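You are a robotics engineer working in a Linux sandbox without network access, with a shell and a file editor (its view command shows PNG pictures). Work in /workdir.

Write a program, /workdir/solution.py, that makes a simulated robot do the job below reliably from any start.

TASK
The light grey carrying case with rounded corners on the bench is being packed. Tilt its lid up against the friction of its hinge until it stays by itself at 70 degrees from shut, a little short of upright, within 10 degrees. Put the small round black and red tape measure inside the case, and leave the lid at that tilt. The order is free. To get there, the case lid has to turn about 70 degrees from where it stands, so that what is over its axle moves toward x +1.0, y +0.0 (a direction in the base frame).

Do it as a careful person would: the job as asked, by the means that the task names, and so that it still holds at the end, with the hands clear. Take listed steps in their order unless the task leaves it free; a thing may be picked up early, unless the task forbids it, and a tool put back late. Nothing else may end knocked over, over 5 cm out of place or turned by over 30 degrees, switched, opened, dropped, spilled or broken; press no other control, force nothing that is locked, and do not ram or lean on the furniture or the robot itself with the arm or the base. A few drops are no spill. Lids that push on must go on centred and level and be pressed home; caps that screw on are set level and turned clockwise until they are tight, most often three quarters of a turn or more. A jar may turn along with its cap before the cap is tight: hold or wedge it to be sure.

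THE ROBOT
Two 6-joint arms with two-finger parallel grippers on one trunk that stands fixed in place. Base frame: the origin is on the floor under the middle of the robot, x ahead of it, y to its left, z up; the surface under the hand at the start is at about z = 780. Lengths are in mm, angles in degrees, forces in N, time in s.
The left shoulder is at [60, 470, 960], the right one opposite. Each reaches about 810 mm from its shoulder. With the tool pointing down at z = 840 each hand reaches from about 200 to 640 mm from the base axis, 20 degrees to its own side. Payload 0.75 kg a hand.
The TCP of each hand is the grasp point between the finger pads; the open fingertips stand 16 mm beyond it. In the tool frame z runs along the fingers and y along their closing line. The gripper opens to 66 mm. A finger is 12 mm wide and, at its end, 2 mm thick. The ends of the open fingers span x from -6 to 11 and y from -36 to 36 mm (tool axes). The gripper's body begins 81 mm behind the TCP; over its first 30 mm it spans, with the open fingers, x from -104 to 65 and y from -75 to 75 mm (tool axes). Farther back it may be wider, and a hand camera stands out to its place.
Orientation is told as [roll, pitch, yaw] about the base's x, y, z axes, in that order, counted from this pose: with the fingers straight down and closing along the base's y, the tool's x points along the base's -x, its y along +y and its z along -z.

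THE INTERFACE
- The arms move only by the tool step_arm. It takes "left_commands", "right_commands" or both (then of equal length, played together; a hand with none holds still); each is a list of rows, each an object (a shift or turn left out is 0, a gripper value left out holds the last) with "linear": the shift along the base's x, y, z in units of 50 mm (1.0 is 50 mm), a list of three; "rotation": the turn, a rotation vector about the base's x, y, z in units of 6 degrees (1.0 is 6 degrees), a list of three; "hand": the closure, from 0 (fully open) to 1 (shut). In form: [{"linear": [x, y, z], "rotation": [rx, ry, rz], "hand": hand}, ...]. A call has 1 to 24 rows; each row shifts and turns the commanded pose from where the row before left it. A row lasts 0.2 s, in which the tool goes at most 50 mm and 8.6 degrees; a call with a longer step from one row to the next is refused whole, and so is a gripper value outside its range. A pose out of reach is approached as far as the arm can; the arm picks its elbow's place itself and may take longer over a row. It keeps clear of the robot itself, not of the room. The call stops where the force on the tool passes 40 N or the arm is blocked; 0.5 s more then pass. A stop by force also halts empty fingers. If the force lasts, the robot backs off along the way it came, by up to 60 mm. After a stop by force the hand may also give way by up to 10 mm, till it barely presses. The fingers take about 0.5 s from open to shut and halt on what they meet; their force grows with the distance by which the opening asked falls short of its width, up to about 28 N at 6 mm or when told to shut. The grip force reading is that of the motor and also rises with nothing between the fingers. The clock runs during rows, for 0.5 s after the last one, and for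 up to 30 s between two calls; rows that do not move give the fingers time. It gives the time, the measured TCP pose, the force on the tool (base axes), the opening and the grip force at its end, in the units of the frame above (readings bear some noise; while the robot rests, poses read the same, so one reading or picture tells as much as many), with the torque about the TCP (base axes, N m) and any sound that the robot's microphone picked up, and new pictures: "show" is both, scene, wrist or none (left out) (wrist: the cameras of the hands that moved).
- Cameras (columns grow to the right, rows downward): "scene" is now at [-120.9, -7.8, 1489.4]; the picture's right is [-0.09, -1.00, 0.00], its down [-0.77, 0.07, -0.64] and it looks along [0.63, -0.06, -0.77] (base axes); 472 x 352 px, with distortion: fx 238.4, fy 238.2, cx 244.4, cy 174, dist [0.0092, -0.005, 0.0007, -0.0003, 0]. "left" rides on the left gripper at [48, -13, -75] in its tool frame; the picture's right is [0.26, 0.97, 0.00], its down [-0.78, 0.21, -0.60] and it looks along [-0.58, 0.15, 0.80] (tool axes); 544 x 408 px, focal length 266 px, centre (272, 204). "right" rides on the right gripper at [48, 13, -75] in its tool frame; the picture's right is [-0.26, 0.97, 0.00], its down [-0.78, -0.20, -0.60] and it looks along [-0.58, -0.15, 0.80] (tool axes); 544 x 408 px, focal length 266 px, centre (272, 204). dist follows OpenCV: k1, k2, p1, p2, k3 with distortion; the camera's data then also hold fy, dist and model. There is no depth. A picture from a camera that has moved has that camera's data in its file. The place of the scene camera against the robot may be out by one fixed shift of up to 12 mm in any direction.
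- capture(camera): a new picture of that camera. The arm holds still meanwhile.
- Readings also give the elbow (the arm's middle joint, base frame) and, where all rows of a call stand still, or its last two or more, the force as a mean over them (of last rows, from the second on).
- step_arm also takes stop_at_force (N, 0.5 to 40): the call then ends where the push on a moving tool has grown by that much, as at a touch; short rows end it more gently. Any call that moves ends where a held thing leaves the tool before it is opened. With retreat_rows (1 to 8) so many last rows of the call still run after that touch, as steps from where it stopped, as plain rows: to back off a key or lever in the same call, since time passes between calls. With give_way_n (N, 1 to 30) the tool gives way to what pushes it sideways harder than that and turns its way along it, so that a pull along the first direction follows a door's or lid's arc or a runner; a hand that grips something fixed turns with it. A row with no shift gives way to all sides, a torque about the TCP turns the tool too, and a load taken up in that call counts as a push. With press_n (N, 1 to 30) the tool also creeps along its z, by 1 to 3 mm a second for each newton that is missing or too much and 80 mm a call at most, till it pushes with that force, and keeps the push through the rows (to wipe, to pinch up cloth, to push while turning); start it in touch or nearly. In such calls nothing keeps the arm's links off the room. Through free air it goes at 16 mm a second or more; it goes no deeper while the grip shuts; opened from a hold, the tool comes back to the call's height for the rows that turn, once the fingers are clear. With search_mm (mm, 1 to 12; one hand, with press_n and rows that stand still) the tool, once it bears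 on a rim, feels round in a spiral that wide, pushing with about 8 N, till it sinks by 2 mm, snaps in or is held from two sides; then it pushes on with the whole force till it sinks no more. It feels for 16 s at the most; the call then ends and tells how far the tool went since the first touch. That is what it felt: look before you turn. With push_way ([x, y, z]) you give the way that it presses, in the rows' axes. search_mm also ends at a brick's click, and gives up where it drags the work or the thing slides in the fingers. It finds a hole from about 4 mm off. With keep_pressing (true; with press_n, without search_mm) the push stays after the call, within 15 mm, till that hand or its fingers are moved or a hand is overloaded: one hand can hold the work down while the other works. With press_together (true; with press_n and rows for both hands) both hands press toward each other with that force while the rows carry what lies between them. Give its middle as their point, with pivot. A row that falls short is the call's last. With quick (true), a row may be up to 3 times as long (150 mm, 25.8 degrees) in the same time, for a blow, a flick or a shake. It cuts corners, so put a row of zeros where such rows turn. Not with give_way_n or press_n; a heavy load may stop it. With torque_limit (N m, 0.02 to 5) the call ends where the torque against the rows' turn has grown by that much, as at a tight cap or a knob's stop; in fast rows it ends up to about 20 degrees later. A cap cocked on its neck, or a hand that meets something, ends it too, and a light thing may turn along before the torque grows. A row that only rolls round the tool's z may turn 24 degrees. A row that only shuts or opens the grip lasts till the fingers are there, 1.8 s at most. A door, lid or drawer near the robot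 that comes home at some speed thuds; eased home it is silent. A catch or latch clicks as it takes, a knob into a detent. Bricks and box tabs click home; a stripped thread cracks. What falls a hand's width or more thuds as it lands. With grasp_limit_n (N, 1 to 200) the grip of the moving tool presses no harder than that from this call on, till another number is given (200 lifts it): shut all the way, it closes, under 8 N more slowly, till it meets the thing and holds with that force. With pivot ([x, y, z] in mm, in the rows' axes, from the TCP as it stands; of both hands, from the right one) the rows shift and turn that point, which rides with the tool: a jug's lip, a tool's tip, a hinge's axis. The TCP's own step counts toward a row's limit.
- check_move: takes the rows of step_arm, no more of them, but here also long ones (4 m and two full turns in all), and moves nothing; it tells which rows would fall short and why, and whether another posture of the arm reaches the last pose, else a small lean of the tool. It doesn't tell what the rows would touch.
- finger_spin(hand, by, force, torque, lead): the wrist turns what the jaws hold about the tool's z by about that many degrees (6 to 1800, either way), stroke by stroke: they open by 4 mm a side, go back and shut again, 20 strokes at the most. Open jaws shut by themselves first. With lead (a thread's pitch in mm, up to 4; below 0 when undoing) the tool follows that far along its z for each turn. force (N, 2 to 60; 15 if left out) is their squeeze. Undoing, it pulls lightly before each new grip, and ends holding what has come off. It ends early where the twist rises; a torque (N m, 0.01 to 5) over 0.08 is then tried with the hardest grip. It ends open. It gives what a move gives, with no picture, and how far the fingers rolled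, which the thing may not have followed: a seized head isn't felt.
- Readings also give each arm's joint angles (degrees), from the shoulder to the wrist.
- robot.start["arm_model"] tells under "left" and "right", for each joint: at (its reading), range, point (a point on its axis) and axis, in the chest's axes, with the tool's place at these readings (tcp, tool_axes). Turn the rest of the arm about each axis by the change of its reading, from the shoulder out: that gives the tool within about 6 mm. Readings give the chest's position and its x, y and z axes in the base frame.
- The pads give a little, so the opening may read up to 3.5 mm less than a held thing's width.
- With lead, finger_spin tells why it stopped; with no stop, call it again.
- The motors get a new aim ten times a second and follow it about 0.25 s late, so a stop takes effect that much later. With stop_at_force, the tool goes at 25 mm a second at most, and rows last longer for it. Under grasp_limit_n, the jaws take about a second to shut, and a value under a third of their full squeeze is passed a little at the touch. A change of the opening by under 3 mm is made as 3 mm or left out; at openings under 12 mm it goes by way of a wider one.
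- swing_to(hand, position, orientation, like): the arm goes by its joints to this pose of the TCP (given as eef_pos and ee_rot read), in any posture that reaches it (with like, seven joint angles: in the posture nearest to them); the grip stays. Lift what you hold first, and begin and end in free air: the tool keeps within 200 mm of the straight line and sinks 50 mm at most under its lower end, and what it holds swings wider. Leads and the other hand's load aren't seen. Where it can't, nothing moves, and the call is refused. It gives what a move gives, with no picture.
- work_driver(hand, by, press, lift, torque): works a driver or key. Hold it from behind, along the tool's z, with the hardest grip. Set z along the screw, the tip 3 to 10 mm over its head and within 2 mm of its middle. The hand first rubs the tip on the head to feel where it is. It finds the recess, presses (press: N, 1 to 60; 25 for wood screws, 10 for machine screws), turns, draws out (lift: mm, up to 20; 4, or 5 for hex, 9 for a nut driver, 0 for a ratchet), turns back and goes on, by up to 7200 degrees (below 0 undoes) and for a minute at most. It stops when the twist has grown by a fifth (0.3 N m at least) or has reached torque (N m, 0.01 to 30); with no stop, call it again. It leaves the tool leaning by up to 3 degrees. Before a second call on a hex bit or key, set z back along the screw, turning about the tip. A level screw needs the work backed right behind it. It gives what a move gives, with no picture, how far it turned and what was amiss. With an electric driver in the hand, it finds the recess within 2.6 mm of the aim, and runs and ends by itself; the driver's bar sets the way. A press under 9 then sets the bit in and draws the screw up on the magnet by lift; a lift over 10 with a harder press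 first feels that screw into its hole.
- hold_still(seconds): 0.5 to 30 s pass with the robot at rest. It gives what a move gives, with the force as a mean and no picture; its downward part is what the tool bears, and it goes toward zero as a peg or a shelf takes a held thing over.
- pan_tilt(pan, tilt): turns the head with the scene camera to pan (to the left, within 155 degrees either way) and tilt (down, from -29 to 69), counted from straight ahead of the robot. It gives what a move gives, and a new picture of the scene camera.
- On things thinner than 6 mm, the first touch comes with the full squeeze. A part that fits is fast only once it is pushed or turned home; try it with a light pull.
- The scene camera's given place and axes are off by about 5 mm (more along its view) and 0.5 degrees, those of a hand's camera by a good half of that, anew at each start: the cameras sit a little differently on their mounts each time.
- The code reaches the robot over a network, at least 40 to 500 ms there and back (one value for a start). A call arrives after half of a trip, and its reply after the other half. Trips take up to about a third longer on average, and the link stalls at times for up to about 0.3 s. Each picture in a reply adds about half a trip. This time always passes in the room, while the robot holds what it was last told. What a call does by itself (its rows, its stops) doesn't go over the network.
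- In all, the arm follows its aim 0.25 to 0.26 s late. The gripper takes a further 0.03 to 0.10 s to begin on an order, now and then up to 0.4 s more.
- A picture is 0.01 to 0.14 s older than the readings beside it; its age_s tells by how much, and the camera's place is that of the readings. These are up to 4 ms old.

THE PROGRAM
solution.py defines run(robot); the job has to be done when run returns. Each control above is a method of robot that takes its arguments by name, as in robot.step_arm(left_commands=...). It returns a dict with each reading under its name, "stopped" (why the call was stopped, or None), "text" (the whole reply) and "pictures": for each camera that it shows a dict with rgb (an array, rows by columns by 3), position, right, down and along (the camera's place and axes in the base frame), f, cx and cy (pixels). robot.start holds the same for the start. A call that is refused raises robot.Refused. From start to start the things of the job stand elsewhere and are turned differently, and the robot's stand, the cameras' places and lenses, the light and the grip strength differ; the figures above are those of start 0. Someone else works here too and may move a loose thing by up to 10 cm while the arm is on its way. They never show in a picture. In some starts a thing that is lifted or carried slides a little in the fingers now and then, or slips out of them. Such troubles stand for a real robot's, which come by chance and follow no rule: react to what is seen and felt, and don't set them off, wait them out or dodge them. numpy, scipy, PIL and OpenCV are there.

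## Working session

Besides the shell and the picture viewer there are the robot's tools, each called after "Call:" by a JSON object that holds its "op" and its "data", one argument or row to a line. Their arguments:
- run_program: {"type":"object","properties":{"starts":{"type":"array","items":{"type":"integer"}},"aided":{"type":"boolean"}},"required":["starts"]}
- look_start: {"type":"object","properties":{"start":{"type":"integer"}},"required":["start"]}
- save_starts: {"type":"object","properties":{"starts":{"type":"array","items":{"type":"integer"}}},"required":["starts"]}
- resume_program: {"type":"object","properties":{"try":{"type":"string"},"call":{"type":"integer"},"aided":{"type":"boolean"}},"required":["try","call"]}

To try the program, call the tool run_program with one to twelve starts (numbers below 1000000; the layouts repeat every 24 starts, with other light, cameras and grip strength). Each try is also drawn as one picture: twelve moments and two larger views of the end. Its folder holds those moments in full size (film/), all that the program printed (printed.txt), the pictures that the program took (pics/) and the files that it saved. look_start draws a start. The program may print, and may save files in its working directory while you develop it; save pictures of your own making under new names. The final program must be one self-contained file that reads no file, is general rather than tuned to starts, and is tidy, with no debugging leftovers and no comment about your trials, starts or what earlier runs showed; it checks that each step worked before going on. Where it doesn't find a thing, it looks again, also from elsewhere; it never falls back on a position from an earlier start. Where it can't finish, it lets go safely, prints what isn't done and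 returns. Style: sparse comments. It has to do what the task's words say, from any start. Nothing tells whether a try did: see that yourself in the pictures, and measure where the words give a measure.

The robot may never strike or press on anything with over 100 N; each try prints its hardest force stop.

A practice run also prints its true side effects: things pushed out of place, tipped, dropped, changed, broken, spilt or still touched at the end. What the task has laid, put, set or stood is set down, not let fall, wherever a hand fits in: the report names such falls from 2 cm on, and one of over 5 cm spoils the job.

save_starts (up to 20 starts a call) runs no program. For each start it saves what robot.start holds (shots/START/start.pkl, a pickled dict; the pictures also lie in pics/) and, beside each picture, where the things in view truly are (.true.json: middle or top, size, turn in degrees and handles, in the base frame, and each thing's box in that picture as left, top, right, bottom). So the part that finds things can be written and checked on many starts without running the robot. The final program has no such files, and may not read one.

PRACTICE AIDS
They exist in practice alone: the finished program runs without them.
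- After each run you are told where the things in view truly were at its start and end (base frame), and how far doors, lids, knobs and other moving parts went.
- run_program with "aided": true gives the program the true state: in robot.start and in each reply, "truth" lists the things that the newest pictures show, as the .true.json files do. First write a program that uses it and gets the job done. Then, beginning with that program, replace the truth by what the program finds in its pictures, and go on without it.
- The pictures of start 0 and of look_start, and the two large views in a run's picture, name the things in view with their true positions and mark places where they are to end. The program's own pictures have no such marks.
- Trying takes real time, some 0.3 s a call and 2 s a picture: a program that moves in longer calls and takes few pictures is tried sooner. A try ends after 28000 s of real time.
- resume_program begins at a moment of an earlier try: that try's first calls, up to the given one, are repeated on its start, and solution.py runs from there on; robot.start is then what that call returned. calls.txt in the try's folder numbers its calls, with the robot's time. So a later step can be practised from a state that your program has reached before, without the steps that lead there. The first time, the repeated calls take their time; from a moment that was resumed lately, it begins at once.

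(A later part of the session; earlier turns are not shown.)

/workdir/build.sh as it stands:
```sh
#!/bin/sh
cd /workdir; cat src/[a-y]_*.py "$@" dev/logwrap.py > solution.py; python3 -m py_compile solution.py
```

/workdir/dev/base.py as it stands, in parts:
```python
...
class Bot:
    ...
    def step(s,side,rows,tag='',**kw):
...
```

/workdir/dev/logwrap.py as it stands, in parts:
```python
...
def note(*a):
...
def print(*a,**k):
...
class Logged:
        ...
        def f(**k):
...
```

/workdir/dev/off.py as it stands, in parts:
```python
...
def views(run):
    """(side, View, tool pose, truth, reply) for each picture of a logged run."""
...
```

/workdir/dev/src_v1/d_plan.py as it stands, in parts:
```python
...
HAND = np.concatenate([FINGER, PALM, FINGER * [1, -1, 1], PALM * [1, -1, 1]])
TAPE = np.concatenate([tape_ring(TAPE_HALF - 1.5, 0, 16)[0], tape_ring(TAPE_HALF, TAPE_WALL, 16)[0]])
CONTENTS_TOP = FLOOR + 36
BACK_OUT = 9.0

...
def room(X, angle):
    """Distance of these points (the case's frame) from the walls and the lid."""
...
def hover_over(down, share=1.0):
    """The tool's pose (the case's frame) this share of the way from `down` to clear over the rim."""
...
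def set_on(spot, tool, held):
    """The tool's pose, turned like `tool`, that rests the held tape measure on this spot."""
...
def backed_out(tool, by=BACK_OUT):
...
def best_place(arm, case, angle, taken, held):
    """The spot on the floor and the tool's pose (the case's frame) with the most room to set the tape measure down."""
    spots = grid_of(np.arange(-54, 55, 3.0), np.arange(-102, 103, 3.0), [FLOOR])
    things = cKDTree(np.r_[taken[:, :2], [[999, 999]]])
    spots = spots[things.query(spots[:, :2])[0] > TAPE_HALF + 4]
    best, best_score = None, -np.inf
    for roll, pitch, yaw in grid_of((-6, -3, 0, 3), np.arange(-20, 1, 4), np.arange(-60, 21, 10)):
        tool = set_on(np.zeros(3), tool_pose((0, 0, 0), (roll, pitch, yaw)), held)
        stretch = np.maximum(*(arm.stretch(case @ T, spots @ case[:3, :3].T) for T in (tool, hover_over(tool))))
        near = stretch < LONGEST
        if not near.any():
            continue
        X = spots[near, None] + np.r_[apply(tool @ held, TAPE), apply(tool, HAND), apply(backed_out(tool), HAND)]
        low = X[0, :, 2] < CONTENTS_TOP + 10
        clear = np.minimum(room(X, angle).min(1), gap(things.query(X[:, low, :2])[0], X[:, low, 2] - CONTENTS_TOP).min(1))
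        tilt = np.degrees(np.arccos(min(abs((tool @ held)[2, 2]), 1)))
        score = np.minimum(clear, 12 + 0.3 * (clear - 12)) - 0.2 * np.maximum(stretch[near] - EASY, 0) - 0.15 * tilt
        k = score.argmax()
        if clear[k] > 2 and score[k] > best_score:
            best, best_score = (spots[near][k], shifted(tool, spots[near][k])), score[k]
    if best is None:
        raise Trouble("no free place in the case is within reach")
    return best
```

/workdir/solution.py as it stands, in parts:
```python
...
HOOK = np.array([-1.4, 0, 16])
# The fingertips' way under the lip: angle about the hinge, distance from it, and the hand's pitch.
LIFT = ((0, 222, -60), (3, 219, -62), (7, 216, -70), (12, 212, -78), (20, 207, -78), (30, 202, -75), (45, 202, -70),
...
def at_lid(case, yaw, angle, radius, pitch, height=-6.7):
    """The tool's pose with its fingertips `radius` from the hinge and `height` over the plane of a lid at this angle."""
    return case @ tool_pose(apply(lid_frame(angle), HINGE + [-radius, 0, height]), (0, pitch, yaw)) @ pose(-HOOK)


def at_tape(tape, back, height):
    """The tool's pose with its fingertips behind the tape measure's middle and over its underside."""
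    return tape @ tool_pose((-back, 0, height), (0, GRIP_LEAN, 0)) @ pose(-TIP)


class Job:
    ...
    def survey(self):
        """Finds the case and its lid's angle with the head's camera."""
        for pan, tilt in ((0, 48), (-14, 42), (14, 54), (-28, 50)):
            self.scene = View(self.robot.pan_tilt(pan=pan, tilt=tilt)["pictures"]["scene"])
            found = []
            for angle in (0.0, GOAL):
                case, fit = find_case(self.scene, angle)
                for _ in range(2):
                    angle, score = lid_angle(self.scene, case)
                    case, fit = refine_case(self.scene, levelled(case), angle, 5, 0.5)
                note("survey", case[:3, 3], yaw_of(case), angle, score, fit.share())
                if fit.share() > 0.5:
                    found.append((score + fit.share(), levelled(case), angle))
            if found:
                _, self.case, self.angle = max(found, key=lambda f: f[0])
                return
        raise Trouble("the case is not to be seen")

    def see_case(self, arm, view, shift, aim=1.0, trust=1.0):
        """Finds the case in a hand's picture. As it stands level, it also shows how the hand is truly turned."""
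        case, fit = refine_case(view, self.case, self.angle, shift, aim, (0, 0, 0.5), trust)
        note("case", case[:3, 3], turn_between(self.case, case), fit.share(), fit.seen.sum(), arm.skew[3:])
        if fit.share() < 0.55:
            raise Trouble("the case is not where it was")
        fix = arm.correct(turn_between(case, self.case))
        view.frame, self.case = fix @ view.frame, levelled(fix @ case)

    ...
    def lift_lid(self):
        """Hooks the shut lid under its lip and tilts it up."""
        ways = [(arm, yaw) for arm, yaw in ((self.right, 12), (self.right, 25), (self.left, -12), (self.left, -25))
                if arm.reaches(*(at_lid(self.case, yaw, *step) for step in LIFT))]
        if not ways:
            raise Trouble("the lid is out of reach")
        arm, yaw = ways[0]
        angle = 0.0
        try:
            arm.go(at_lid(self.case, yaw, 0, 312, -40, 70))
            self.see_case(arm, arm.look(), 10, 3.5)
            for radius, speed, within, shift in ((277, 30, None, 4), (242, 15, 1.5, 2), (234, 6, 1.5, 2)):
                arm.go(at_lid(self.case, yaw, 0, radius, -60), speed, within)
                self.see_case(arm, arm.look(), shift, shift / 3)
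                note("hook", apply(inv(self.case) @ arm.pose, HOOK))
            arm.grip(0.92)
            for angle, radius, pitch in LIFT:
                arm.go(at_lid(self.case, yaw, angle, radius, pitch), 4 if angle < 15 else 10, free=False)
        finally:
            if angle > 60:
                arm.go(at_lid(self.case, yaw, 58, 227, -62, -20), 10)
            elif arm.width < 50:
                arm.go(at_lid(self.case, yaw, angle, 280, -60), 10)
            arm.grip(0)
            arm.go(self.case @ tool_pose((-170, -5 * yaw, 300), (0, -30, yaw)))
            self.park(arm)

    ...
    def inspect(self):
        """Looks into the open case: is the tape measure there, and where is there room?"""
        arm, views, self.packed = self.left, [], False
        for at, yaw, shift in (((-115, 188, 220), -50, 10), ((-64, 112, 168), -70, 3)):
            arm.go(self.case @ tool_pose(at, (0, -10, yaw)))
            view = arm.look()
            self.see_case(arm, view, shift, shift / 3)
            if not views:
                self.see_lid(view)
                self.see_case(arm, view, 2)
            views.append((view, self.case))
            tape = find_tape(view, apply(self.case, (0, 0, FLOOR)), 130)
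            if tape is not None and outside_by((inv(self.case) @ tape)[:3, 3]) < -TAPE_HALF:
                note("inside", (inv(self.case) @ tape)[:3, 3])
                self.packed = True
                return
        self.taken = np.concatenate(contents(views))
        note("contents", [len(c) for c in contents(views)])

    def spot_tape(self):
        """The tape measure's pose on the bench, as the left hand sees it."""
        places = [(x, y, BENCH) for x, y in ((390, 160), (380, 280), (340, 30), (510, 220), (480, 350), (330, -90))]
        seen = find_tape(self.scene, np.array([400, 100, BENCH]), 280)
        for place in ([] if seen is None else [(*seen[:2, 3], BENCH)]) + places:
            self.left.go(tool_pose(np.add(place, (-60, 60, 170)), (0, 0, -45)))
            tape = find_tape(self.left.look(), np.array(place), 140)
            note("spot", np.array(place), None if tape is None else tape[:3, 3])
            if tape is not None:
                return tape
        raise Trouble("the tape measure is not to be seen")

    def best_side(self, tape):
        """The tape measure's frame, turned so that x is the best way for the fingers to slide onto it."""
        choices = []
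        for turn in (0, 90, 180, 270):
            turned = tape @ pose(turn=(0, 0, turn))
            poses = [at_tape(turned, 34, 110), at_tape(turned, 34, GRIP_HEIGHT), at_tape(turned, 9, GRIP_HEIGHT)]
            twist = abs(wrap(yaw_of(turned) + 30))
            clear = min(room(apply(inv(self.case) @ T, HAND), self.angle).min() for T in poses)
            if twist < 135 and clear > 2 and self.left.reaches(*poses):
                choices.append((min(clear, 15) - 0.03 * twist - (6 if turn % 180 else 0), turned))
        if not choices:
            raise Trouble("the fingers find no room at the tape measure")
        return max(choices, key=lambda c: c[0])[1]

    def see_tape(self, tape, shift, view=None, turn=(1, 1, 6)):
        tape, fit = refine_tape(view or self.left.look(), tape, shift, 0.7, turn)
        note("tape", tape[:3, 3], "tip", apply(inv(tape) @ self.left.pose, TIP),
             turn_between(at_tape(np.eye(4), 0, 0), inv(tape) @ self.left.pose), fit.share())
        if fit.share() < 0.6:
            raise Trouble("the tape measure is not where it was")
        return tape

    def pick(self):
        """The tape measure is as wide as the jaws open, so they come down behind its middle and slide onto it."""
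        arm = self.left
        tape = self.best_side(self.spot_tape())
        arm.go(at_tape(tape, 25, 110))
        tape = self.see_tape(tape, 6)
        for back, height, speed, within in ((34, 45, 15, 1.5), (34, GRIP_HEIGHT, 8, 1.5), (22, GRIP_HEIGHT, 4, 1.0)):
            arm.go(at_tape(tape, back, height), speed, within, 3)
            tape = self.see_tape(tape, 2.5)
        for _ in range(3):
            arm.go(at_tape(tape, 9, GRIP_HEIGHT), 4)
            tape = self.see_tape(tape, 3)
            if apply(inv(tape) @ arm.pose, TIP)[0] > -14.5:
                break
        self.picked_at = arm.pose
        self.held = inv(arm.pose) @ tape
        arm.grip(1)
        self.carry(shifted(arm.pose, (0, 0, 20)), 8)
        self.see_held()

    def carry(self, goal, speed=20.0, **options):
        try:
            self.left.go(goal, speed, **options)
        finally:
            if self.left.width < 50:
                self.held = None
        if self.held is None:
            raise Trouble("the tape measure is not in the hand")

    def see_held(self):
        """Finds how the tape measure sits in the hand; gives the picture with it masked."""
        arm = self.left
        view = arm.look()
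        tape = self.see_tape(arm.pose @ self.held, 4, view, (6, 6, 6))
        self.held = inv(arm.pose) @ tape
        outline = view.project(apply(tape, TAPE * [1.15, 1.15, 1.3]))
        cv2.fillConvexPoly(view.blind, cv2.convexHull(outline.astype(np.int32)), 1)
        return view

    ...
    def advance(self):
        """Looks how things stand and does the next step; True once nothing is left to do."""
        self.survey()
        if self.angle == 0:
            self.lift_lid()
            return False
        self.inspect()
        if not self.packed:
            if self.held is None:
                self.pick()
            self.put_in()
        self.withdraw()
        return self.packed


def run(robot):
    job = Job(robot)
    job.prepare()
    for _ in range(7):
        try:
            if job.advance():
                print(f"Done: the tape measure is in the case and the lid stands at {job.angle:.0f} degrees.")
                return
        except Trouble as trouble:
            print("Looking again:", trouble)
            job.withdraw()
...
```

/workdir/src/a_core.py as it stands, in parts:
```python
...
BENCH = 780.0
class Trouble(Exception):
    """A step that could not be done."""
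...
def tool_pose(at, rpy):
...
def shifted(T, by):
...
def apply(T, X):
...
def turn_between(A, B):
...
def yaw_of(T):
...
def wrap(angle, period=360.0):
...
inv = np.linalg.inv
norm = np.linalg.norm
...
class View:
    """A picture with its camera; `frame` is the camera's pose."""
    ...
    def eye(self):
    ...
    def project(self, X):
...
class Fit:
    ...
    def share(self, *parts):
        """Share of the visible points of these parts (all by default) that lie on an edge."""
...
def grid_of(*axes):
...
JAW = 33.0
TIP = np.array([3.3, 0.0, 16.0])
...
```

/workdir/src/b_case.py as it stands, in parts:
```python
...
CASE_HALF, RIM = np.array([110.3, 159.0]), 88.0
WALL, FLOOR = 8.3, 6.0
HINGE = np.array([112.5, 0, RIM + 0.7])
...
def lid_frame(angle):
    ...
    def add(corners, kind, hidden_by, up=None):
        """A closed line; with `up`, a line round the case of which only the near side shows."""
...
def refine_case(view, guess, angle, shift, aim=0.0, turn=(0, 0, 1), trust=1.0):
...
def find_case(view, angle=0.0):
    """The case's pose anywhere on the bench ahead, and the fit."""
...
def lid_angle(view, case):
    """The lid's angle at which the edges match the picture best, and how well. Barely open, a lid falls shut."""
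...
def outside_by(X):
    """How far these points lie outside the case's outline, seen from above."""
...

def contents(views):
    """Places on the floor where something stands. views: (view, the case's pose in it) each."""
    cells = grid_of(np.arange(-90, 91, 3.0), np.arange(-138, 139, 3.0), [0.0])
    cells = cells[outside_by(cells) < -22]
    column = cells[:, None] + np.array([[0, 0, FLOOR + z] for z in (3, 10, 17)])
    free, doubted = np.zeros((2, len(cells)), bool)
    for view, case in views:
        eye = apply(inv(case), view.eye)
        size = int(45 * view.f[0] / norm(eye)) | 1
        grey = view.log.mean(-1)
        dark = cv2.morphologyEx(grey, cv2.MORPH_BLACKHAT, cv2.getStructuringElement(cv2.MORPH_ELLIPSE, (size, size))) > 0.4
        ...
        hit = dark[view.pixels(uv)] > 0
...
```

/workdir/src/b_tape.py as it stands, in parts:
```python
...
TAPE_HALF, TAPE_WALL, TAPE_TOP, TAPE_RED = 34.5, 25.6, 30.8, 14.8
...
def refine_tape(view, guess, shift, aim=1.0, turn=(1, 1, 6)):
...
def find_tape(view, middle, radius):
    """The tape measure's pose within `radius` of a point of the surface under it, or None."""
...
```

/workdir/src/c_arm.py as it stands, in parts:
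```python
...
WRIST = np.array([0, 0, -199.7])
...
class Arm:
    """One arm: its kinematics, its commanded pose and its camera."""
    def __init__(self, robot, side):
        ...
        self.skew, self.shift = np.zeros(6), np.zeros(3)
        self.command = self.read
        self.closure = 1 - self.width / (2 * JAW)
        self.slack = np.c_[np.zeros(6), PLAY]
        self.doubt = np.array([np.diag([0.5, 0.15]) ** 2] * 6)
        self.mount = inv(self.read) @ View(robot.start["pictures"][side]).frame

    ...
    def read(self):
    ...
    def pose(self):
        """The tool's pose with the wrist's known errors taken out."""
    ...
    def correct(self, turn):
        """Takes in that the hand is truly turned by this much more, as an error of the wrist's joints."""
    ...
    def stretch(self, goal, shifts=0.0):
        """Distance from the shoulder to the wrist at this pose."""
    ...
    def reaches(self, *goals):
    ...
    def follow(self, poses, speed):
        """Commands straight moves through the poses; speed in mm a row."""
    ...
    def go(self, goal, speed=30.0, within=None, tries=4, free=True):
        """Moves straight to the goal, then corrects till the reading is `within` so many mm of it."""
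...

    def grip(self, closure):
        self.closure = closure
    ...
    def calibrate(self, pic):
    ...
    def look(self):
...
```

```bash
cd /workdir; cp -r src dev/src_v2; python3 - <<'E'
import re
s=open('src/c_arm.py').read()
s=s.replace("""        self.command = self.read
        self.closure""","""        self.command, self.way_out = self.read, []
        self.closure""")
s=s.replace('''    def grip(self, closure):''','''    def ease_back(self, by, press=0.0):
        """Draws the fingertips back with the wrist alone, which moves more finely than the arm. press: mm down a step."""
        start = inv(self.pose)
        for _ in range(5):
            to_go = by - (apply(start @ self.pose, TIP) - TIP)[0]
            if to_go < 0.4:
                break
            turn = np.degrees(min(to_go, 6) / norm(TIP - WRIST))
            self.follow([shifted(self.command @ pose(WRIST, (0, turn, 0)) @ pose(-WRIST), (0, 0, -press))], 3)

    def leave(self):
        """Goes out through the poses in way_out, trying each twice at most."""
        for goal in self.way_out:
            for speed in (15, 8):
                try:
                    self.go(goal, speed)
                    break
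                except Trouble as trouble:
                    print("On the way out:", trouble)
        self.way_out = []

    def grip(self, closure):''')
open('src/c_arm.py','w').write(s)

s=open('src/d_plan.py').read()
s=s.replace("BACK_OUT = 9.0","BACK_OUT = 6.0")
s=s.replace("grid_of((-6, -3, 0, 3), np.arange(-20, 1, 4), np.arange(-60, 21, 10))","grid_of((-3, 0), np.arange(-24, 1, 2), np.arange(-90, 21, 10))")
s=s.replace("- 0.15 * tilt","- 0.15 * tilt - 0.5 * abs(roll)")
open('src/d_plan.py','w').write(s)
E
cat > src/e_job.py <<'E'
# ---------------------------------------------------------------- the job

GOAL, NEAR_ENOUGH = 70.0, 6.5
HOOK = np.array([-1.4, 0, 16])
# The fingertips' way under the lip: angle about the hinge, distance from it, and the hand's pitch.
LIFT = ((0, 222, -60), (3, 219, -62), (7, 216, -70), (12, 212, -78), (20, 207, -78), (30, 202, -75), (45, 202, -70),
        (58, 202, -66), (66, 202, -64), (GOAL + 4, 202, -62))
GRIP_HEIGHT, GRIP_LEAN = 12.0, -8.0
CARRY_HEIGHT = RIM + 60


def levelled(case):
    return pose(apply(case, (0, 0, RIM)) - (0, 0, RIM), (0, 0, yaw_of(case)))


def at_lid(case, yaw, angle, radius, pitch, height=-6.7, side=0.0):
    """The tool's pose with its fingertips `radius` from the hinge and `height` over the plane of a lid at this angle."""
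    return case @ tool_pose(apply(lid_frame(angle), HINGE + [-radius, side, height]), (0, pitch, yaw)) @ pose(-HOOK)


def at_tape(tape, back, height):
    """The tool's pose with its fingertips behind the tape measure's middle and over its underside."""
    return tape @ tool_pose((-back, 0, height), (0, GRIP_LEAN, 0)) @ pose(-TIP)


class Job:
    def __init__(self, robot):
        self.robot = robot
        self.left, self.right = Arm(robot, "left"), Arm(robot, "right")
        self.scene = self.case = self.taken = self.held = self.picked_from = None
        self.angle, self.packed, self.tries_with_hold = 0.0, False, 0

    @property
    def lid_set(self):
        return abs(self.angle - GOAL) <= NEAR_ENOUGH

    def park(self, arm):
        side = 1 if arm is self.left else -1
        goal = tool_pose((300, 400 * side, 1150), (0, 0, -15 * side))
        if norm(arm.pose[:3, 3] - goal[:3, 3]) > 100:
            arm.go(goal)

    def prepare(self, arm):
        """Takes the arm out of the head's view and finds how its camera sits."""
        self.park(arm)
        if arm.calibrate(self.robot.start["pictures"][arm.side]):
            return
        for pitch in (-15, -35, 10):
            arm.go(tool_pose(arm.pose[:3, 3], (0, pitch, 0)))
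            if arm.calibrate(self.robot.capture(camera=arm.side)["pictures"][arm.side]):
                return

    def survey(self):
        """Finds the case and its lid's angle with the head's camera."""
        for pan, tilt in ((0, 48), (-14, 42), (14, 54), (-28, 50)):
            self.scene = View(self.robot.pan_tilt(pan=pan, tilt=tilt)["pictures"]["scene"])
            found = []
            for angle in (0.0, GOAL):
                case, fit = find_case(self.scene, angle)
                for _ in range(2):
                    angle, score = lid_angle(self.scene, case)
                    case, fit = refine_case(self.scene, levelled(case), angle, 5, 0.5)
                note("survey", case[:3, 3], yaw_of(case), angle, score, fit.share())
                if fit.share() > 0.5:
                    found.append((score + fit.share(), levelled(case), angle))
            if found:
                _, self.case, self.angle = max(found, key=lambda f: f[0])
                return
        raise Trouble("the case is not to be seen")

    def see_case(self, arm, view, shift, aim=1.0, trust=1.0):
        """Finds the case in a hand's picture. As it stands level, it also shows how the hand is truly turned."""
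        case, fit = refine_case(view, self.case, self.angle, shift, aim, (0, 0, 0.5), trust)
        note("case", case[:3, 3], turn_between(self.case, case), fit.share(), fit.seen.sum(), arm.skew[3:])
        if fit.share() < 0.55:
            raise Trouble("the case is not where it was")
        fix = arm.correct(turn_between(case, self.case))
        view.frame, self.case = fix @ view.frame, levelled(fix @ case)

    def see_lid(self, view):
        shares = {angle: refine_case(view, self.case, angle, 1.5, 0.5)[1].share() for angle in self.angle + np.arange(-6, 7, 1.5)}
        self.angle = max(shares, key=shares.get)
        note("lid", self.angle, [round(float(f), 2) for f in shares.values()])

    # ------------------------------------------------------------ the lid

    def face_lid(self, arm, yaw):
        arm.go(at_lid(self.case, yaw, 0, 312, -40, 70))
        arm.way_out = [self.case @ tool_pose((-190, -5 * yaw, 300), (0, -30, yaw))]
        self.see_case(arm, arm.look(), 10, 3.5)

    def lift_lid(self):
        """Hooks the lid under its lip and tilts it up."""
        path = LIFT[sum(step[0] < self.angle - 6 for step in LIFT[1:]):]
        ways = [(arm, yaw) for arm, yaw in ((self.right, 12), (self.right, 25), (self.left, -12), (self.left, -25))
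                if arm.reaches(*(at_lid(self.case, yaw, *step) for step in path))]
        if not ways:
            raise Trouble("the lid is out of reach")
        arm, yaw = ways[0]
        self.face_lid(arm, yaw)
        clear = arm.way_out
        arm.way_out = [at_lid(self.case, yaw, path[0][0], 290, path[0][2])] + clear
        if self.angle == 0:
            for radius, speed, within, shift in ((277, 30, None, 4), (242, 15, 1.5, 2), (234, 6, 1.5, 2)):
                arm.go(at_lid(self.case, yaw, 0, radius, -60), speed, within)
                self.see_case(arm, arm.look(), shift, shift / 3)
                note("hook", apply(inv(self.case) @ arm.pose, HOOK))
        else:
            arm.go(arm.way_out[0])
        arm.grip(0.92)
        for angle, radius, pitch in path:
            arm.go(at_lid(self.case, yaw, angle, radius, pitch), 4 if angle < 15 else 10, free=False)
            arm.way_out = [at_lid(self.case, yaw, min(angle, 58), 227 if angle > 60 else 280, -62, -20)] + clear

    def lower_lid(self):
        """Takes the lid by its right wall and draws it forward."""
        arm = self.right

        def at_wall(angle, depth):
            return at_lid(self.case, 0, angle, 160, -70, depth, WALL / 2 - CASE_HALF[1])

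        if not arm.reaches(at_wall(self.angle, 15), at_wall(GOAL, -50)):
            raise Trouble("the lid is out of reach")
        self.face_lid(arm, 12)
        arm.way_out.insert(0, at_wall(GOAL, -50))
        arm.go(at_wall(GOAL, -50))
        arm.go(at_wall(self.angle, -25), 15, 2.5)
        arm.go(at_wall(self.angle, 15), 8, free=False)
        arm.grip(1)
        try:
            for angle in np.linspace(self.angle, GOAL - 2, 5)[1:]:
                arm.go(at_wall(angle, 15), 6, free=False)
        finally:
            arm.grip(0)

    # ------------------------------------------------------------ the tape measure

    def inspect(self):
        """Looks into the open case: is the tape measure there, and where is there room?"""
        arm, views, self.packed = self.left, [], False
        for at, yaw, shift in (((-115, 188, 220), -50, 10), ((-64, 112, 168), -70, 3)):
            arm.go(self.case @ tool_pose(at, (0, -10, yaw)))
            view = arm.look()
            self.see_case(arm, view, shift, shift / 3)
            if not views:
                arm.way_out = [arm.pose]
                self.see_lid(view)
                self.see_case(arm, view, 2)
            views.append((view, self.case))
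            tape = find_tape(view, apply(self.case, (0, 0, FLOOR)), 130)
            self.packed = tape is not None and outside_by((inv(self.case) @ tape)[:3, 3]) < -TAPE_HALF
            if self.packed or not self.lid_set:
                return
        self.taken = np.concatenate(contents(views))
        note("contents", [len(c) for c in contents(views)])

    def spot_tape(self):
        """The tape measure's pose on the bench, as the left hand sees it."""
        places = [(x, y, BENCH) for x, y in ((390, 160), (380, 280), (340, 30), (510, 220), (480, 350), (330, -90))]
        seen = find_tape(self.scene, np.array([400, 100, BENCH]), 280)
        self.left.way_out = []
        for place in ([] if seen is None else [(*seen[:2, 3], BENCH)]) + places:
            self.left.go(tool_pose(np.add(place, (-60, 60, 170)), (0, 0, -45)))
            tape = find_tape(self.left.look(), np.array(place), 140)
            note("spot", np.array(place), None if tape is None else tape[:3, 3])
            if tape is not None:
                return tape
        raise Trouble("the tape measure is not to be seen")

    def best_side(self, tape):
        """The tape measure's frame, turned so that x is the best way for the fingers to slide onto it."""
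        choices = []
        for turn in (0, 90, 180, 270):
            turned = tape @ pose(turn=(0, 0, turn))
            poses = [at_tape(turned, 34, 110), at_tape(turned, 34, GRIP_HEIGHT), at_tape(turned, 9, GRIP_HEIGHT)]
            twist = abs(wrap(yaw_of(turned) + 30))
            clear = min(room(apply(inv(self.case) @ T, HAND), self.angle).min() for T in poses)
            if twist < 135 and clear > 2 and self.left.reaches(*poses):
                choices.append((min(clear, 15) - 0.03 * twist - (6 if turn % 180 else 0), turned))
        if not choices:
            raise Trouble("the fingers find no room at the tape measure")
        return max(choices, key=lambda c: c[0])[1]

    def see_tape(self, tape, shift, view=None, turn=(1, 1, 6)):
        view = view or self.left.look()
        for wider in (1, 3):
            found, fit = refine_tape(view, tape, wider * shift, 0.7, wider * np.array(turn))
            note("tape", found[:3, 3], "tip", apply(inv(found) @ self.left.pose, TIP),
                 turn_between(at_tape(np.eye(4), 0, 0), inv(found) @ self.left.pose), fit.share())
            if fit.share() > 0.6:
                return found
        raise Trouble("the tape measure is not where it was")

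    def pick(self):
        """The tape measure is as wide as the jaws open, so they come down behind its middle and slide onto it."""
        arm = self.left
        tape = self.best_side(self.spot_tape())
        arm.go(at_tape(tape, 25, 110))
        arm.way_out = [at_tape(tape, 30, CARRY_HEIGHT)]
        tape = self.see_tape(tape, 6)
        for back, height, speed, within in ((34, 45, 15, 1.5), (34, GRIP_HEIGHT, 8, 1.5), (22, GRIP_HEIGHT, 4, 1.0)):
            arm.go(at_tape(tape, back, height), speed, within, 3)
            tape = self.see_tape(tape, 2.5)
        for _ in range(3):
            arm.go(at_tape(tape, 9, GRIP_HEIGHT), 4)
            tape = self.see_tape(tape, 3)
            if apply(inv(tape) @ arm.pose, TIP)[0] > -14.5:
                break
        # Held a little short of where it wedges, it comes free when the jaws open.
        for by in (1.8, 1.2, 1.2):
            if arm.closure > 0.5:
                arm.grip(0)
            arm.ease_back(by)
            arm.grip(1)
            if arm.width < 2 * JAW - 1.5:
                break
        self.held, self.picked_from, self.tries_with_hold = inv(arm.pose) @ tape, tape, 0
        self.carry(shifted(arm.pose, (0, 0, 20)), 8)
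        self.see_held()
        self.carry(shifted(arm.pose, (0, 0, self.case[2, 3] + CARRY_HEIGHT - arm.pose[2, 3])))
        arm.way_out = []

    def check_hold(self):
        if self.left.width < 50:
            self.held = None

    def carry(self, goal, speed=20.0, **options):
        self.left.go(goal, speed, **options)
        self.check_hold()
        if self.held is None:
            raise Trouble("the tape measure is not in the hand")

    def see_held(self):
        """Finds how the tape measure sits in the hand; gives the picture with it masked."""
        arm = self.left
        view = arm.look()
        tape = self.see_tape(arm.pose @ self.held, 4, view, (6, 6, 6))
        self.held = inv(arm.pose) @ tape
        outline = view.project(apply(tape, TAPE * [1.15, 1.15, 1.3]))
        cv2.fillConvexPoly(view.blind, cv2.convexHull(outline.astype(np.int32)), 1)
        return view

    def put_in(self):
        arm = self.left
        self.tries_with_hold += 1
        spot, down = best_place(arm, self.case, self.angle, self.taken, self.held)
        gate = self.case @ shifted(hover_over(down), np.array([-120, 190, CARRY_HEIGHT]) - hover_over(down)[:3, 3])
        self.carry(gate)
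        self.see_case(arm, self.see_held(), 4, 1, 15)
        arm.way_out = [gate]
        self.carry(self.case @ hover_over(set_on(spot, down, self.held)))
        self.see_case(arm, self.see_held(), 3, 0.7, 20)
        spot, down = best_place(arm, self.case, self.angle, self.taken, self.held)
        note("place", spot, Rotation.from_matrix(down[:3, :3] @ np.diag([-1, 1, -1])).as_euler("xyz", degrees=True), arm.stretch(self.case @ down))
        self.carry(self.case @ hover_over(down), 10)
        arm.way_out = [self.case @ hover_over(down, 1.2), gate]
        self.carry(self.case @ hover_over(down, 0.42), 10, within=2.5, tries=2)
        self.see_held()
        down = set_on(spot, down, self.held)
        self.carry(self.case @ hover_over(down, 0.12), 8, within=2.5, tries=2)
        self.set_down(self.case @ down)
        arm.way_out = [self.case @ hover_over(backed_out(down), share) for share in (0.5, 1.2)] + [gate]

    def set_down(self, down):
        """Rests the tape measure on what is under the tool's pose `down`, lets go and checks that it stays there."""
        arm = self.left
        self.carry(shifted(down, (0, 0, -2)), 4, free=False)
        note("down", arm.pose[:3, 3] - down[:3, 3])
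        if arm.pose[2, 3] > down[2, 3] + 10:
            raise Trouble("something is in the way under the hand")
        tape, held, self.held = arm.pose @ self.held, self.held, None
        arm.grip(0)
        for press in (0, 6, 9, 12):
            arm.ease_back(BACK_OUT, press)
            arm.go(shifted(backed_out(down), (0, 0, 18)), 6, within=5, tries=2)
            view = arm.look()
            stays, sticks = (refine_tape(view, guess, 3, 0.7, (5, 5, 5)) for guess in (tape, arm.pose @ held))
            note("stays", stays[1].share(), apply(inv(stays[0]) @ arm.pose, TIP), "sticks", sticks[1].share(), apply(inv(sticks[0]) @ arm.pose, TIP))
            found, fit = max(stays, sticks, key=lambda f: f[1].share())
            if fit.share() < 0.6 or found[2, 3] < tape[2, 3] + 7:
                return
            held = inv(arm.pose) @ found
            arm.go(shifted(down, (0, 0, -4)), 4, free=False)
        arm.grip(1)
        self.held = held
        raise Trouble("the tape measure sticks between the fingers")

    def put_back(self):
        """Returns the tape measure to where it was taken from."""
        arm = self.left
        down = set_on(self.picked_from[:3, 3], at_tape(self.picked_from, 0, 0), self.held)
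        above = shifted(down, (0, 0, CARRY_HEIGHT - 25))
        self.carry(above)
        arm.way_out = [backed_out(above)]
        self.carry(shifted(down, (0, 0, 15)), 12, within=3, tries=2)
        self.set_down(down)

    def withdraw(self):
        """Takes the hands clear; an empty one opens and goes to rest."""
        for arm in (self.right, self.left):
            self.check_hold()
            if arm is self.left and self.held is None and arm.width > 50 and arm.closure > 0.5:
                arm.grip(0)
            arm.leave()
            self.check_hold()
            if arm is self.right or self.held is None:
                if arm.closure > 0.1:
                    arm.grip(0)
                self.park(arm)

    def advance(self):
        """Looks how things stand and does the next step; True once nothing is left to do."""
        self.survey()
        if self.held is not None:
            self.put_in() if self.lid_set and self.tries_with_hold < 2 else self.put_back()
            return False
        if abs(self.angle - GOAL) < 2 * NEAR_ENOUGH:
            self.inspect()
        if not self.lid_set:
            self.withdraw()
            self.lift_lid() if self.angle < GOAL else self.lower_lid()
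        elif not self.packed:
            self.pick()
            self.put_in()
        else:
            return True
        return False


def run(robot):
    job = Job(robot)

    def attempt(step, *args):
        try:
            return step(*args)
        except (Trouble, robot.Refused) as trouble:
            print("Trouble:", trouble)

    for arm in (job.left, job.right):
        attempt(job.prepare, arm)
    for _ in range(9):
        done = attempt(job.advance)
        attempt(job.withdraw)
        if done:
            print(f"Done: the tape measure is in the case and the lid stands at {job.angle:.0f} degrees.")
            return
    if job.held is not None:
        attempt(job.put_back)
        attempt(job.withdraw)
    if not job.lid_set:
        print(f"Not done: the lid was last seen at {job.angle:.0f} degrees.")
    if not job.packed:
        print("Not done: the tape measure was not seen in the case.")
E
./build.sh
```

```text
(no output)
```

Call:
{"op": "run_program", "data": {
  "starts": [4,2,11,16,17,18],
  "aided": true
}}

```text
start 4: the program ran to its end; ended at 188 s after 81 calls; force stops 0; side effects: none; picture: runs/017_start4/film.png
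truly, at the start (base frame, mm): case lid middle [492.0, -40.0, 894.0], turned to -0.0 degrees (shut 0.0, open 105.0); tape measure middle [359.0, 186.0, 796.0], turned 129.0 degrees; battery strap middle [338.0, 246.0, 781.0], its own corners [[381.0, 227.0, 781.0], [307.0, 279.0, 781.0], [296.0, 267.0, 779.0], [371.0, 215.0, 780.0]], 100% lying open; grey carrying case middle [483.0, -40.0, 824.0], turned 0.0 degrees
truly, at the end (base frame, mm): case lid middle [595.0, -39.0, 982.0], turned to 69.9 degrees (shut 0.0, open 105.0); tape measure middle [467.0, 27.0, 801.0], turned 179.0 degrees; grey carrying case top [498.0, -37.0, 786.0], turned -1.0 degrees; receiver module middle [371.0, 418.0, 784.0], turned 120.0 degrees; receiver lead middle [365.0, 352.0, 782.0]; regulator lead middle [370.0, 457.0, 782.0]; three-way socket wrench middle [439.0, 366.0, 788.0], turned 112.0 degrees; silver hex driver middle [462.0, 284.0, 790.0], turned -14.0 degrees; voltage regulator middle [447.0, 426.0, 784.0], turned 160.0 degrees; battery strap middle [338.0, 246.0, 781.0], its own corners [[382.0, 228.0, 782.0], [306.0, 279.0, 781.0], [296.0, 267.0, 779.0], [371.0, 216.0, 781.0]], 100% lying open; antistatic bag middle [460.0, 547.0, 788.0], turned 180.0 degrees; antistatic bag middle [431.0, 590.0, 786.0], turned 180.0 degrees
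truly, parts that move: case lid turns from 0 (shut) to 105 (open) degrees: -0 at the start, -0 to 70 on the way, 69.9 at the end
Done: the tape measure is in the case and the lid stands at 70 degrees.

start 2: the program ran to its end; ended at 163 s after 81 calls; force stops 0; side effects: none; picture: runs/017_start2/film.png
truly, at the start (base frame, mm): case lid middle [492.0, -90.0, 894.0], turned to -0.0 degrees (shut 0.0, open 105.0); tape measure middle [394.0, 144.0, 796.0], turned 116.0 degrees; regulator lead middle [370.0, 407.0, 782.0]; receiver module middle [371.0, 368.0, 784.0], turned 120.0 degrees; antistatic bag middle [431.0, 540.0, 786.0], turned 180.0 degrees; antistatic bag middle [460.0, 497.0, 788.0], turned 180.0 degrees; voltage regulator middle [447.0, 376.0, 784.0], turned 160.0 degrees; grey carrying case middle [483.0, -90.0, 824.0], turned 0.0 degrees; receiver lead middle [365.0, 302.0, 782.0]
truly, at the end (base frame, mm): case lid middle [600.0, -89.0, 982.0], turned to 71.8 degrees (shut 0.0, open 105.0); tape measure middle [476.0, -28.0, 801.0], turned 94.0 degrees; grey carrying case top [499.0, -89.0, 786.0], turned 0.0 degrees; receiver module middle [371.0, 368.0, 784.0], turned 120.0 degrees; regulator lead middle [370.0, 407.0, 782.0]; receiver lead middle [365.0, 302.0, 782.0]; voltage regulator middle [447.0, 376.0, 784.0], turned 160.0 degrees; three-way socket wrench middle [439.0, 316.0, 788.0], turned 112.0 degrees; silver hex driver middle [462.0, 234.0, 790.0], turned -14.0 degrees; antistatic bag middle [460.0, 497.0, 788.0], turned 180.0 degrees; antistatic bag middle [431.0, 540.0, 786.0], turned 180.0 degrees; battery strap middle [337.0, 197.0, 781.0], its own corners [[381.0, 178.0, 781.0],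 [305.0, 229.0, 781.0], [295.0, 218.0, 779.0], [370.0, 166.0, 781.0]], 100% lying open
truly, parts that move: case lid turns from 0 (shut) to 105 (open) degrees: -0 at the start, -0 to 71.8 on the way, 71.8 at the end
Done: the tape measure is in the case and the lid stands at 72 degrees.

start 11: the program ran to its end; ended at 177 s after 79 calls; force stops 0; side effects: none; picture: runs/017_start11/film.png
truly, at the start (base frame, mm): case lid middle [542.0, -40.0, 894.0], turned to -0.0 degrees (shut 0.0, open 105.0); tape measure middle [436.0, 166.0, 795.0], turned -92.0 degrees; battery strap middle [388.0, 246.0, 781.0], its own corners [[431.0, 227.0, 781.0], [356.0, 279.0, 781.0], [346.0, 267.0, 779.0], [421.0, 215.0, 781.0]], 100% lying open
truly, at the end (base frame, mm): case lid middle [646.0, -39.0, 982.0], turned to 70.8 degrees (shut 0.0, open 105.0); tape measure middle [524.0, 22.0, 801.0], turned -3.0 degrees; grey carrying case top [547.0, -37.0, 786.0], turned -1.0 degrees; receiver module middle [420.0, 418.0, 784.0], turned 120.0 degrees; receiver lead middle [414.0, 352.0, 782.0]; regulator lead middle [420.0, 458.0, 782.0]; battery strap middle [388.0, 246.0, 781.0], its own corners [[431.0, 227.0, 781.0], [356.0, 279.0, 781.0], [346.0, 267.0, 779.0], [421.0, 215.0, 781.0]], 100% lying open; silver hex driver middle [512.0, 285.0, 790.0], turned -14.0 degrees; three-way socket wrench middle [489.0, 366.0, 788.0], turned 112.0 degrees; voltage regulator middle [497.0, 426.0, 784.0], turned 160.0 degrees; antistatic bag middle [510.0, 547.0, 788.0], turned 180.0 degrees
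truly, parts that move: case lid turns from 0 (shut) to 105 (open) degrees: -0 at the start, -0 to 70.9 on the way, 70.8 at the end
Done: the tape measure is in the case and the lid stands at 72 degrees.

start 16: the program ran to its end; ended at 188 s after 73 calls; force stops 1, the hardest at 40 N; side effects: none; picture: runs/017_start16/film.png
truly, at the start (base frame, mm): case lid middle [492.0, -90.0, 894.0], turned to -0.0 degrees (shut 0.0, open 105.0); tape measure middle [357.0, 126.0, 795.0], turned 158.0 degrees; regulator lead middle [370.0, 408.0, 782.0]; receiver module middle [370.0, 368.0, 784.0], turned 120.0 degrees; antistatic bag middle [431.0, 540.0, 786.0], turned 180.0 degrees; antistatic bag middle [460.0, 497.0, 788.0], turned 180.0 degrees; voltage regulator middle [447.0, 376.0, 784.0], turned 160.0 degrees; receiver lead middle [364.0, 302.0, 782.0]; grey carrying case middle [483.0, -90.0, 824.0], turned 0.0 degrees
truly, at the end (base frame, mm): case lid middle [598.0, -89.0, 982.0], turned to 70.4 degrees (shut 0.0, open 105.0); tape measure middle [476.0, -26.0, 801.0], turned 90.0 degrees; grey carrying case top [499.0, -88.0, 786.0], turned -1.0 degrees; receiver module middle [370.0, 368.0, 784.0], turned 120.0 degrees; regulator lead middle [370.0, 408.0, 782.0]; receiver lead middle [364.0, 302.0, 782.0]; voltage regulator middle [447.0, 376.0, 784.0], turned 160.0 degrees; three-way socket wrench middle [439.0, 316.0, 788.0], turned 112.0 degrees; silver hex driver middle [462.0, 235.0, 790.0], turned -14.0 degrees; antistatic bag middle [460.0, 497.0, 788.0], turned 180.0 degrees; battery strap middle [338.0, 196.0, 781.0], its own corners [[381.0, 177.0, 781.0], [306.0, 229.0, 781.0], [296.0, 217.0, 779.0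], [371.0, 165.0, 781.0]], 100% lying open; antistatic bag middle [431.0, 540.0, 786.0], turned 180.0 degrees
truly, parts that move: case lid turns from 0 (shut) to 105 (open) degrees: -0 at the start, -0 to 70.5 on the way, 70.4 at the end
Trouble: the left arm stopped: stopped in row 2 (left hand): the force on the tool passed its limit at 40 N (the readings are from after the stop); the commanded pose is now the measured one
Done: the tape measure is in the case and the lid stands at 70 degrees.

start 17: the program ran to its end; ended at 161 s after 74 calls; force stops 0; side effects: none; picture: runs/017_start17/film.png
truly, at the start (base frame, mm): case lid middle [492.0, -40.0, 894.0], turned to -0.0 degrees (shut 0.0, open 105.0); tape measure middle [364.0, 172.0, 795.0], turned 154.0 degrees; regulator lead middle [370.0, 458.0, 782.0]; receiver module middle [370.0, 418.0, 784.0], turned 120.0 degrees; receiver lead middle [364.0, 352.0, 782.0]; voltage regulator middle [447.0, 426.0, 784.0], turned 160.0 degrees; antistatic bag middle [460.0, 547.0, 788.0], turned 180.0 degrees; three-way socket wrench middle [439.0, 366.0, 788.0], turned 112.0 degrees; antistatic bag middle [431.0, 590.0, 786.0], turned 180.0 degrees; silver hex driver middle [462.0, 285.0, 790.0], turned -14.0 degrees; servo lead middle [473.0, 353.0, 782.0]; battery strap middle [338.0, 246.0, 781.0], its own corners [[381.0, 227.0, 781.0], [306.0, 279.0, 781.0], [296.0, 267.0, 779.0], [371.0, 215.0, 781.0]], 100% lying open
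truly, at the end (base frame, mm): case lid middle [599.0, -39.0, 982.0], turned to 72.0 degrees (shut 0.0, open 105.0); tape measure middle [468.0, 26.0, 801.0], turned -179.0 degrees; grey carrying case top [498.0, -37.0, 786.0], turned -1.0 degrees; receiver module middle [370.0, 418.0, 784.0], turned 120.0 degrees; receiver lead middle [364.0, 352.0, 782.0]; regulator lead middle [370.0, 458.0, 782.0]; three-way socket wrench middle [439.0, 366.0, 788.0], turned 112.0 degrees; silver hex driver middle [462.0, 285.0, 790.0], turned -14.0 degrees; voltage regulator middle [447.0, 426.0, 784.0], turned 160.0 degrees; battery strap middle [338.0, 246.0, 781.0], its own corners [[381.0, 227.0, 781.0], [306.0, 279.0, 781.0], [296.0, 267.0, 779.0], [371.0, 215.0, 781.0]], 100% lying open; servo lead middle [473.0, 353.0, 782.0]; antistatic bag middle [460.0, 547.0, 788.0], turned 180.0 degrees; antistatic bag middle [431.0, 590.0, 786.0], turned 180.0 degrees
truly, parts that move: case lid turns from 0 (shut) to 105 (open) degrees: -0 at the start, -0 to 72 on the way, 72 at the end
Done: the tape measure is in the case and the lid stands at 73 degrees.

start 18: the program ran to its end; ended at 221 s after 102 calls; force stops 0; side effects: none; picture: runs/017_start18/film.png
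truly, at the start (base frame, mm): case lid middle [492.0, -90.0, 894.0], turned to -0.0 degrees (shut 0.0, open 105.0); tape measure middle [420.0, 126.0, 796.0], turned -85.0 degrees; regulator lead middle [370.0, 407.0, 782.0]; receiver module middle [371.0, 368.0, 784.0], turned 120.0 degrees; antistatic bag middle [431.0, 540.0, 786.0], turned 180.0 degrees; antistatic bag middle [460.0, 497.0, 788.0], turned 180.0 degrees; grey carrying case middle [483.0, -90.0, 824.0], turned 0.0 degrees; voltage regulator middle [447.0, 376.0, 784.0], turned 160.0 degrees; receiver lead middle [365.0, 302.0, 782.0]
truly, at the end (base frame, mm): case lid middle [598.0, -89.0, 982.0], turned to 71.6 degrees (shut 0.0, open 105.0); tape measure middle [477.0, -33.0, 801.0], turned -103.0 degrees; grey carrying case top [498.0, -89.0, 786.0], turned 0.0 degrees; receiver module middle [371.0, 368.0, 784.0], turned 120.0 degrees; regulator lead middle [370.0, 407.0, 782.0]; receiver lead middle [365.0, 302.0, 782.0]; voltage regulator middle [447.0, 376.0, 784.0], turned 160.0 degrees; three-way socket wrench middle [439.0, 316.0, 788.0], turned 112.0 degrees; antistatic bag middle [460.0, 497.0, 788.0], turned 180.0 degrees; silver hex driver middle [462.0, 234.0, 790.0], turned -14.0 degrees; antistatic bag middle [431.0, 540.0, 786.0], turned 180.0 degrees; servo lead middle [473.0, 303.0, 782.0]; battery strap middle [338.0, 196.0, 781.0], its own corners [[381.0, 177.0, 781.0], [306.0, 229.0, 781.0], [296.0, 217.0, 779.0], [371.0, 165.0, 781.0]], 100% lying open
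truly, parts that move: case lid turns from 0 (shut) to 105 (open) degrees: -0 at the start, -0 to 71.6 on the way, 71.6 at the end
Trouble: the left arm stopped: stopped in row 7 (left hand): the held thing left the tool; the commanded pose is now the measured one
Done: the tape measure is in the case and the lid stands at 72 degrees.
```

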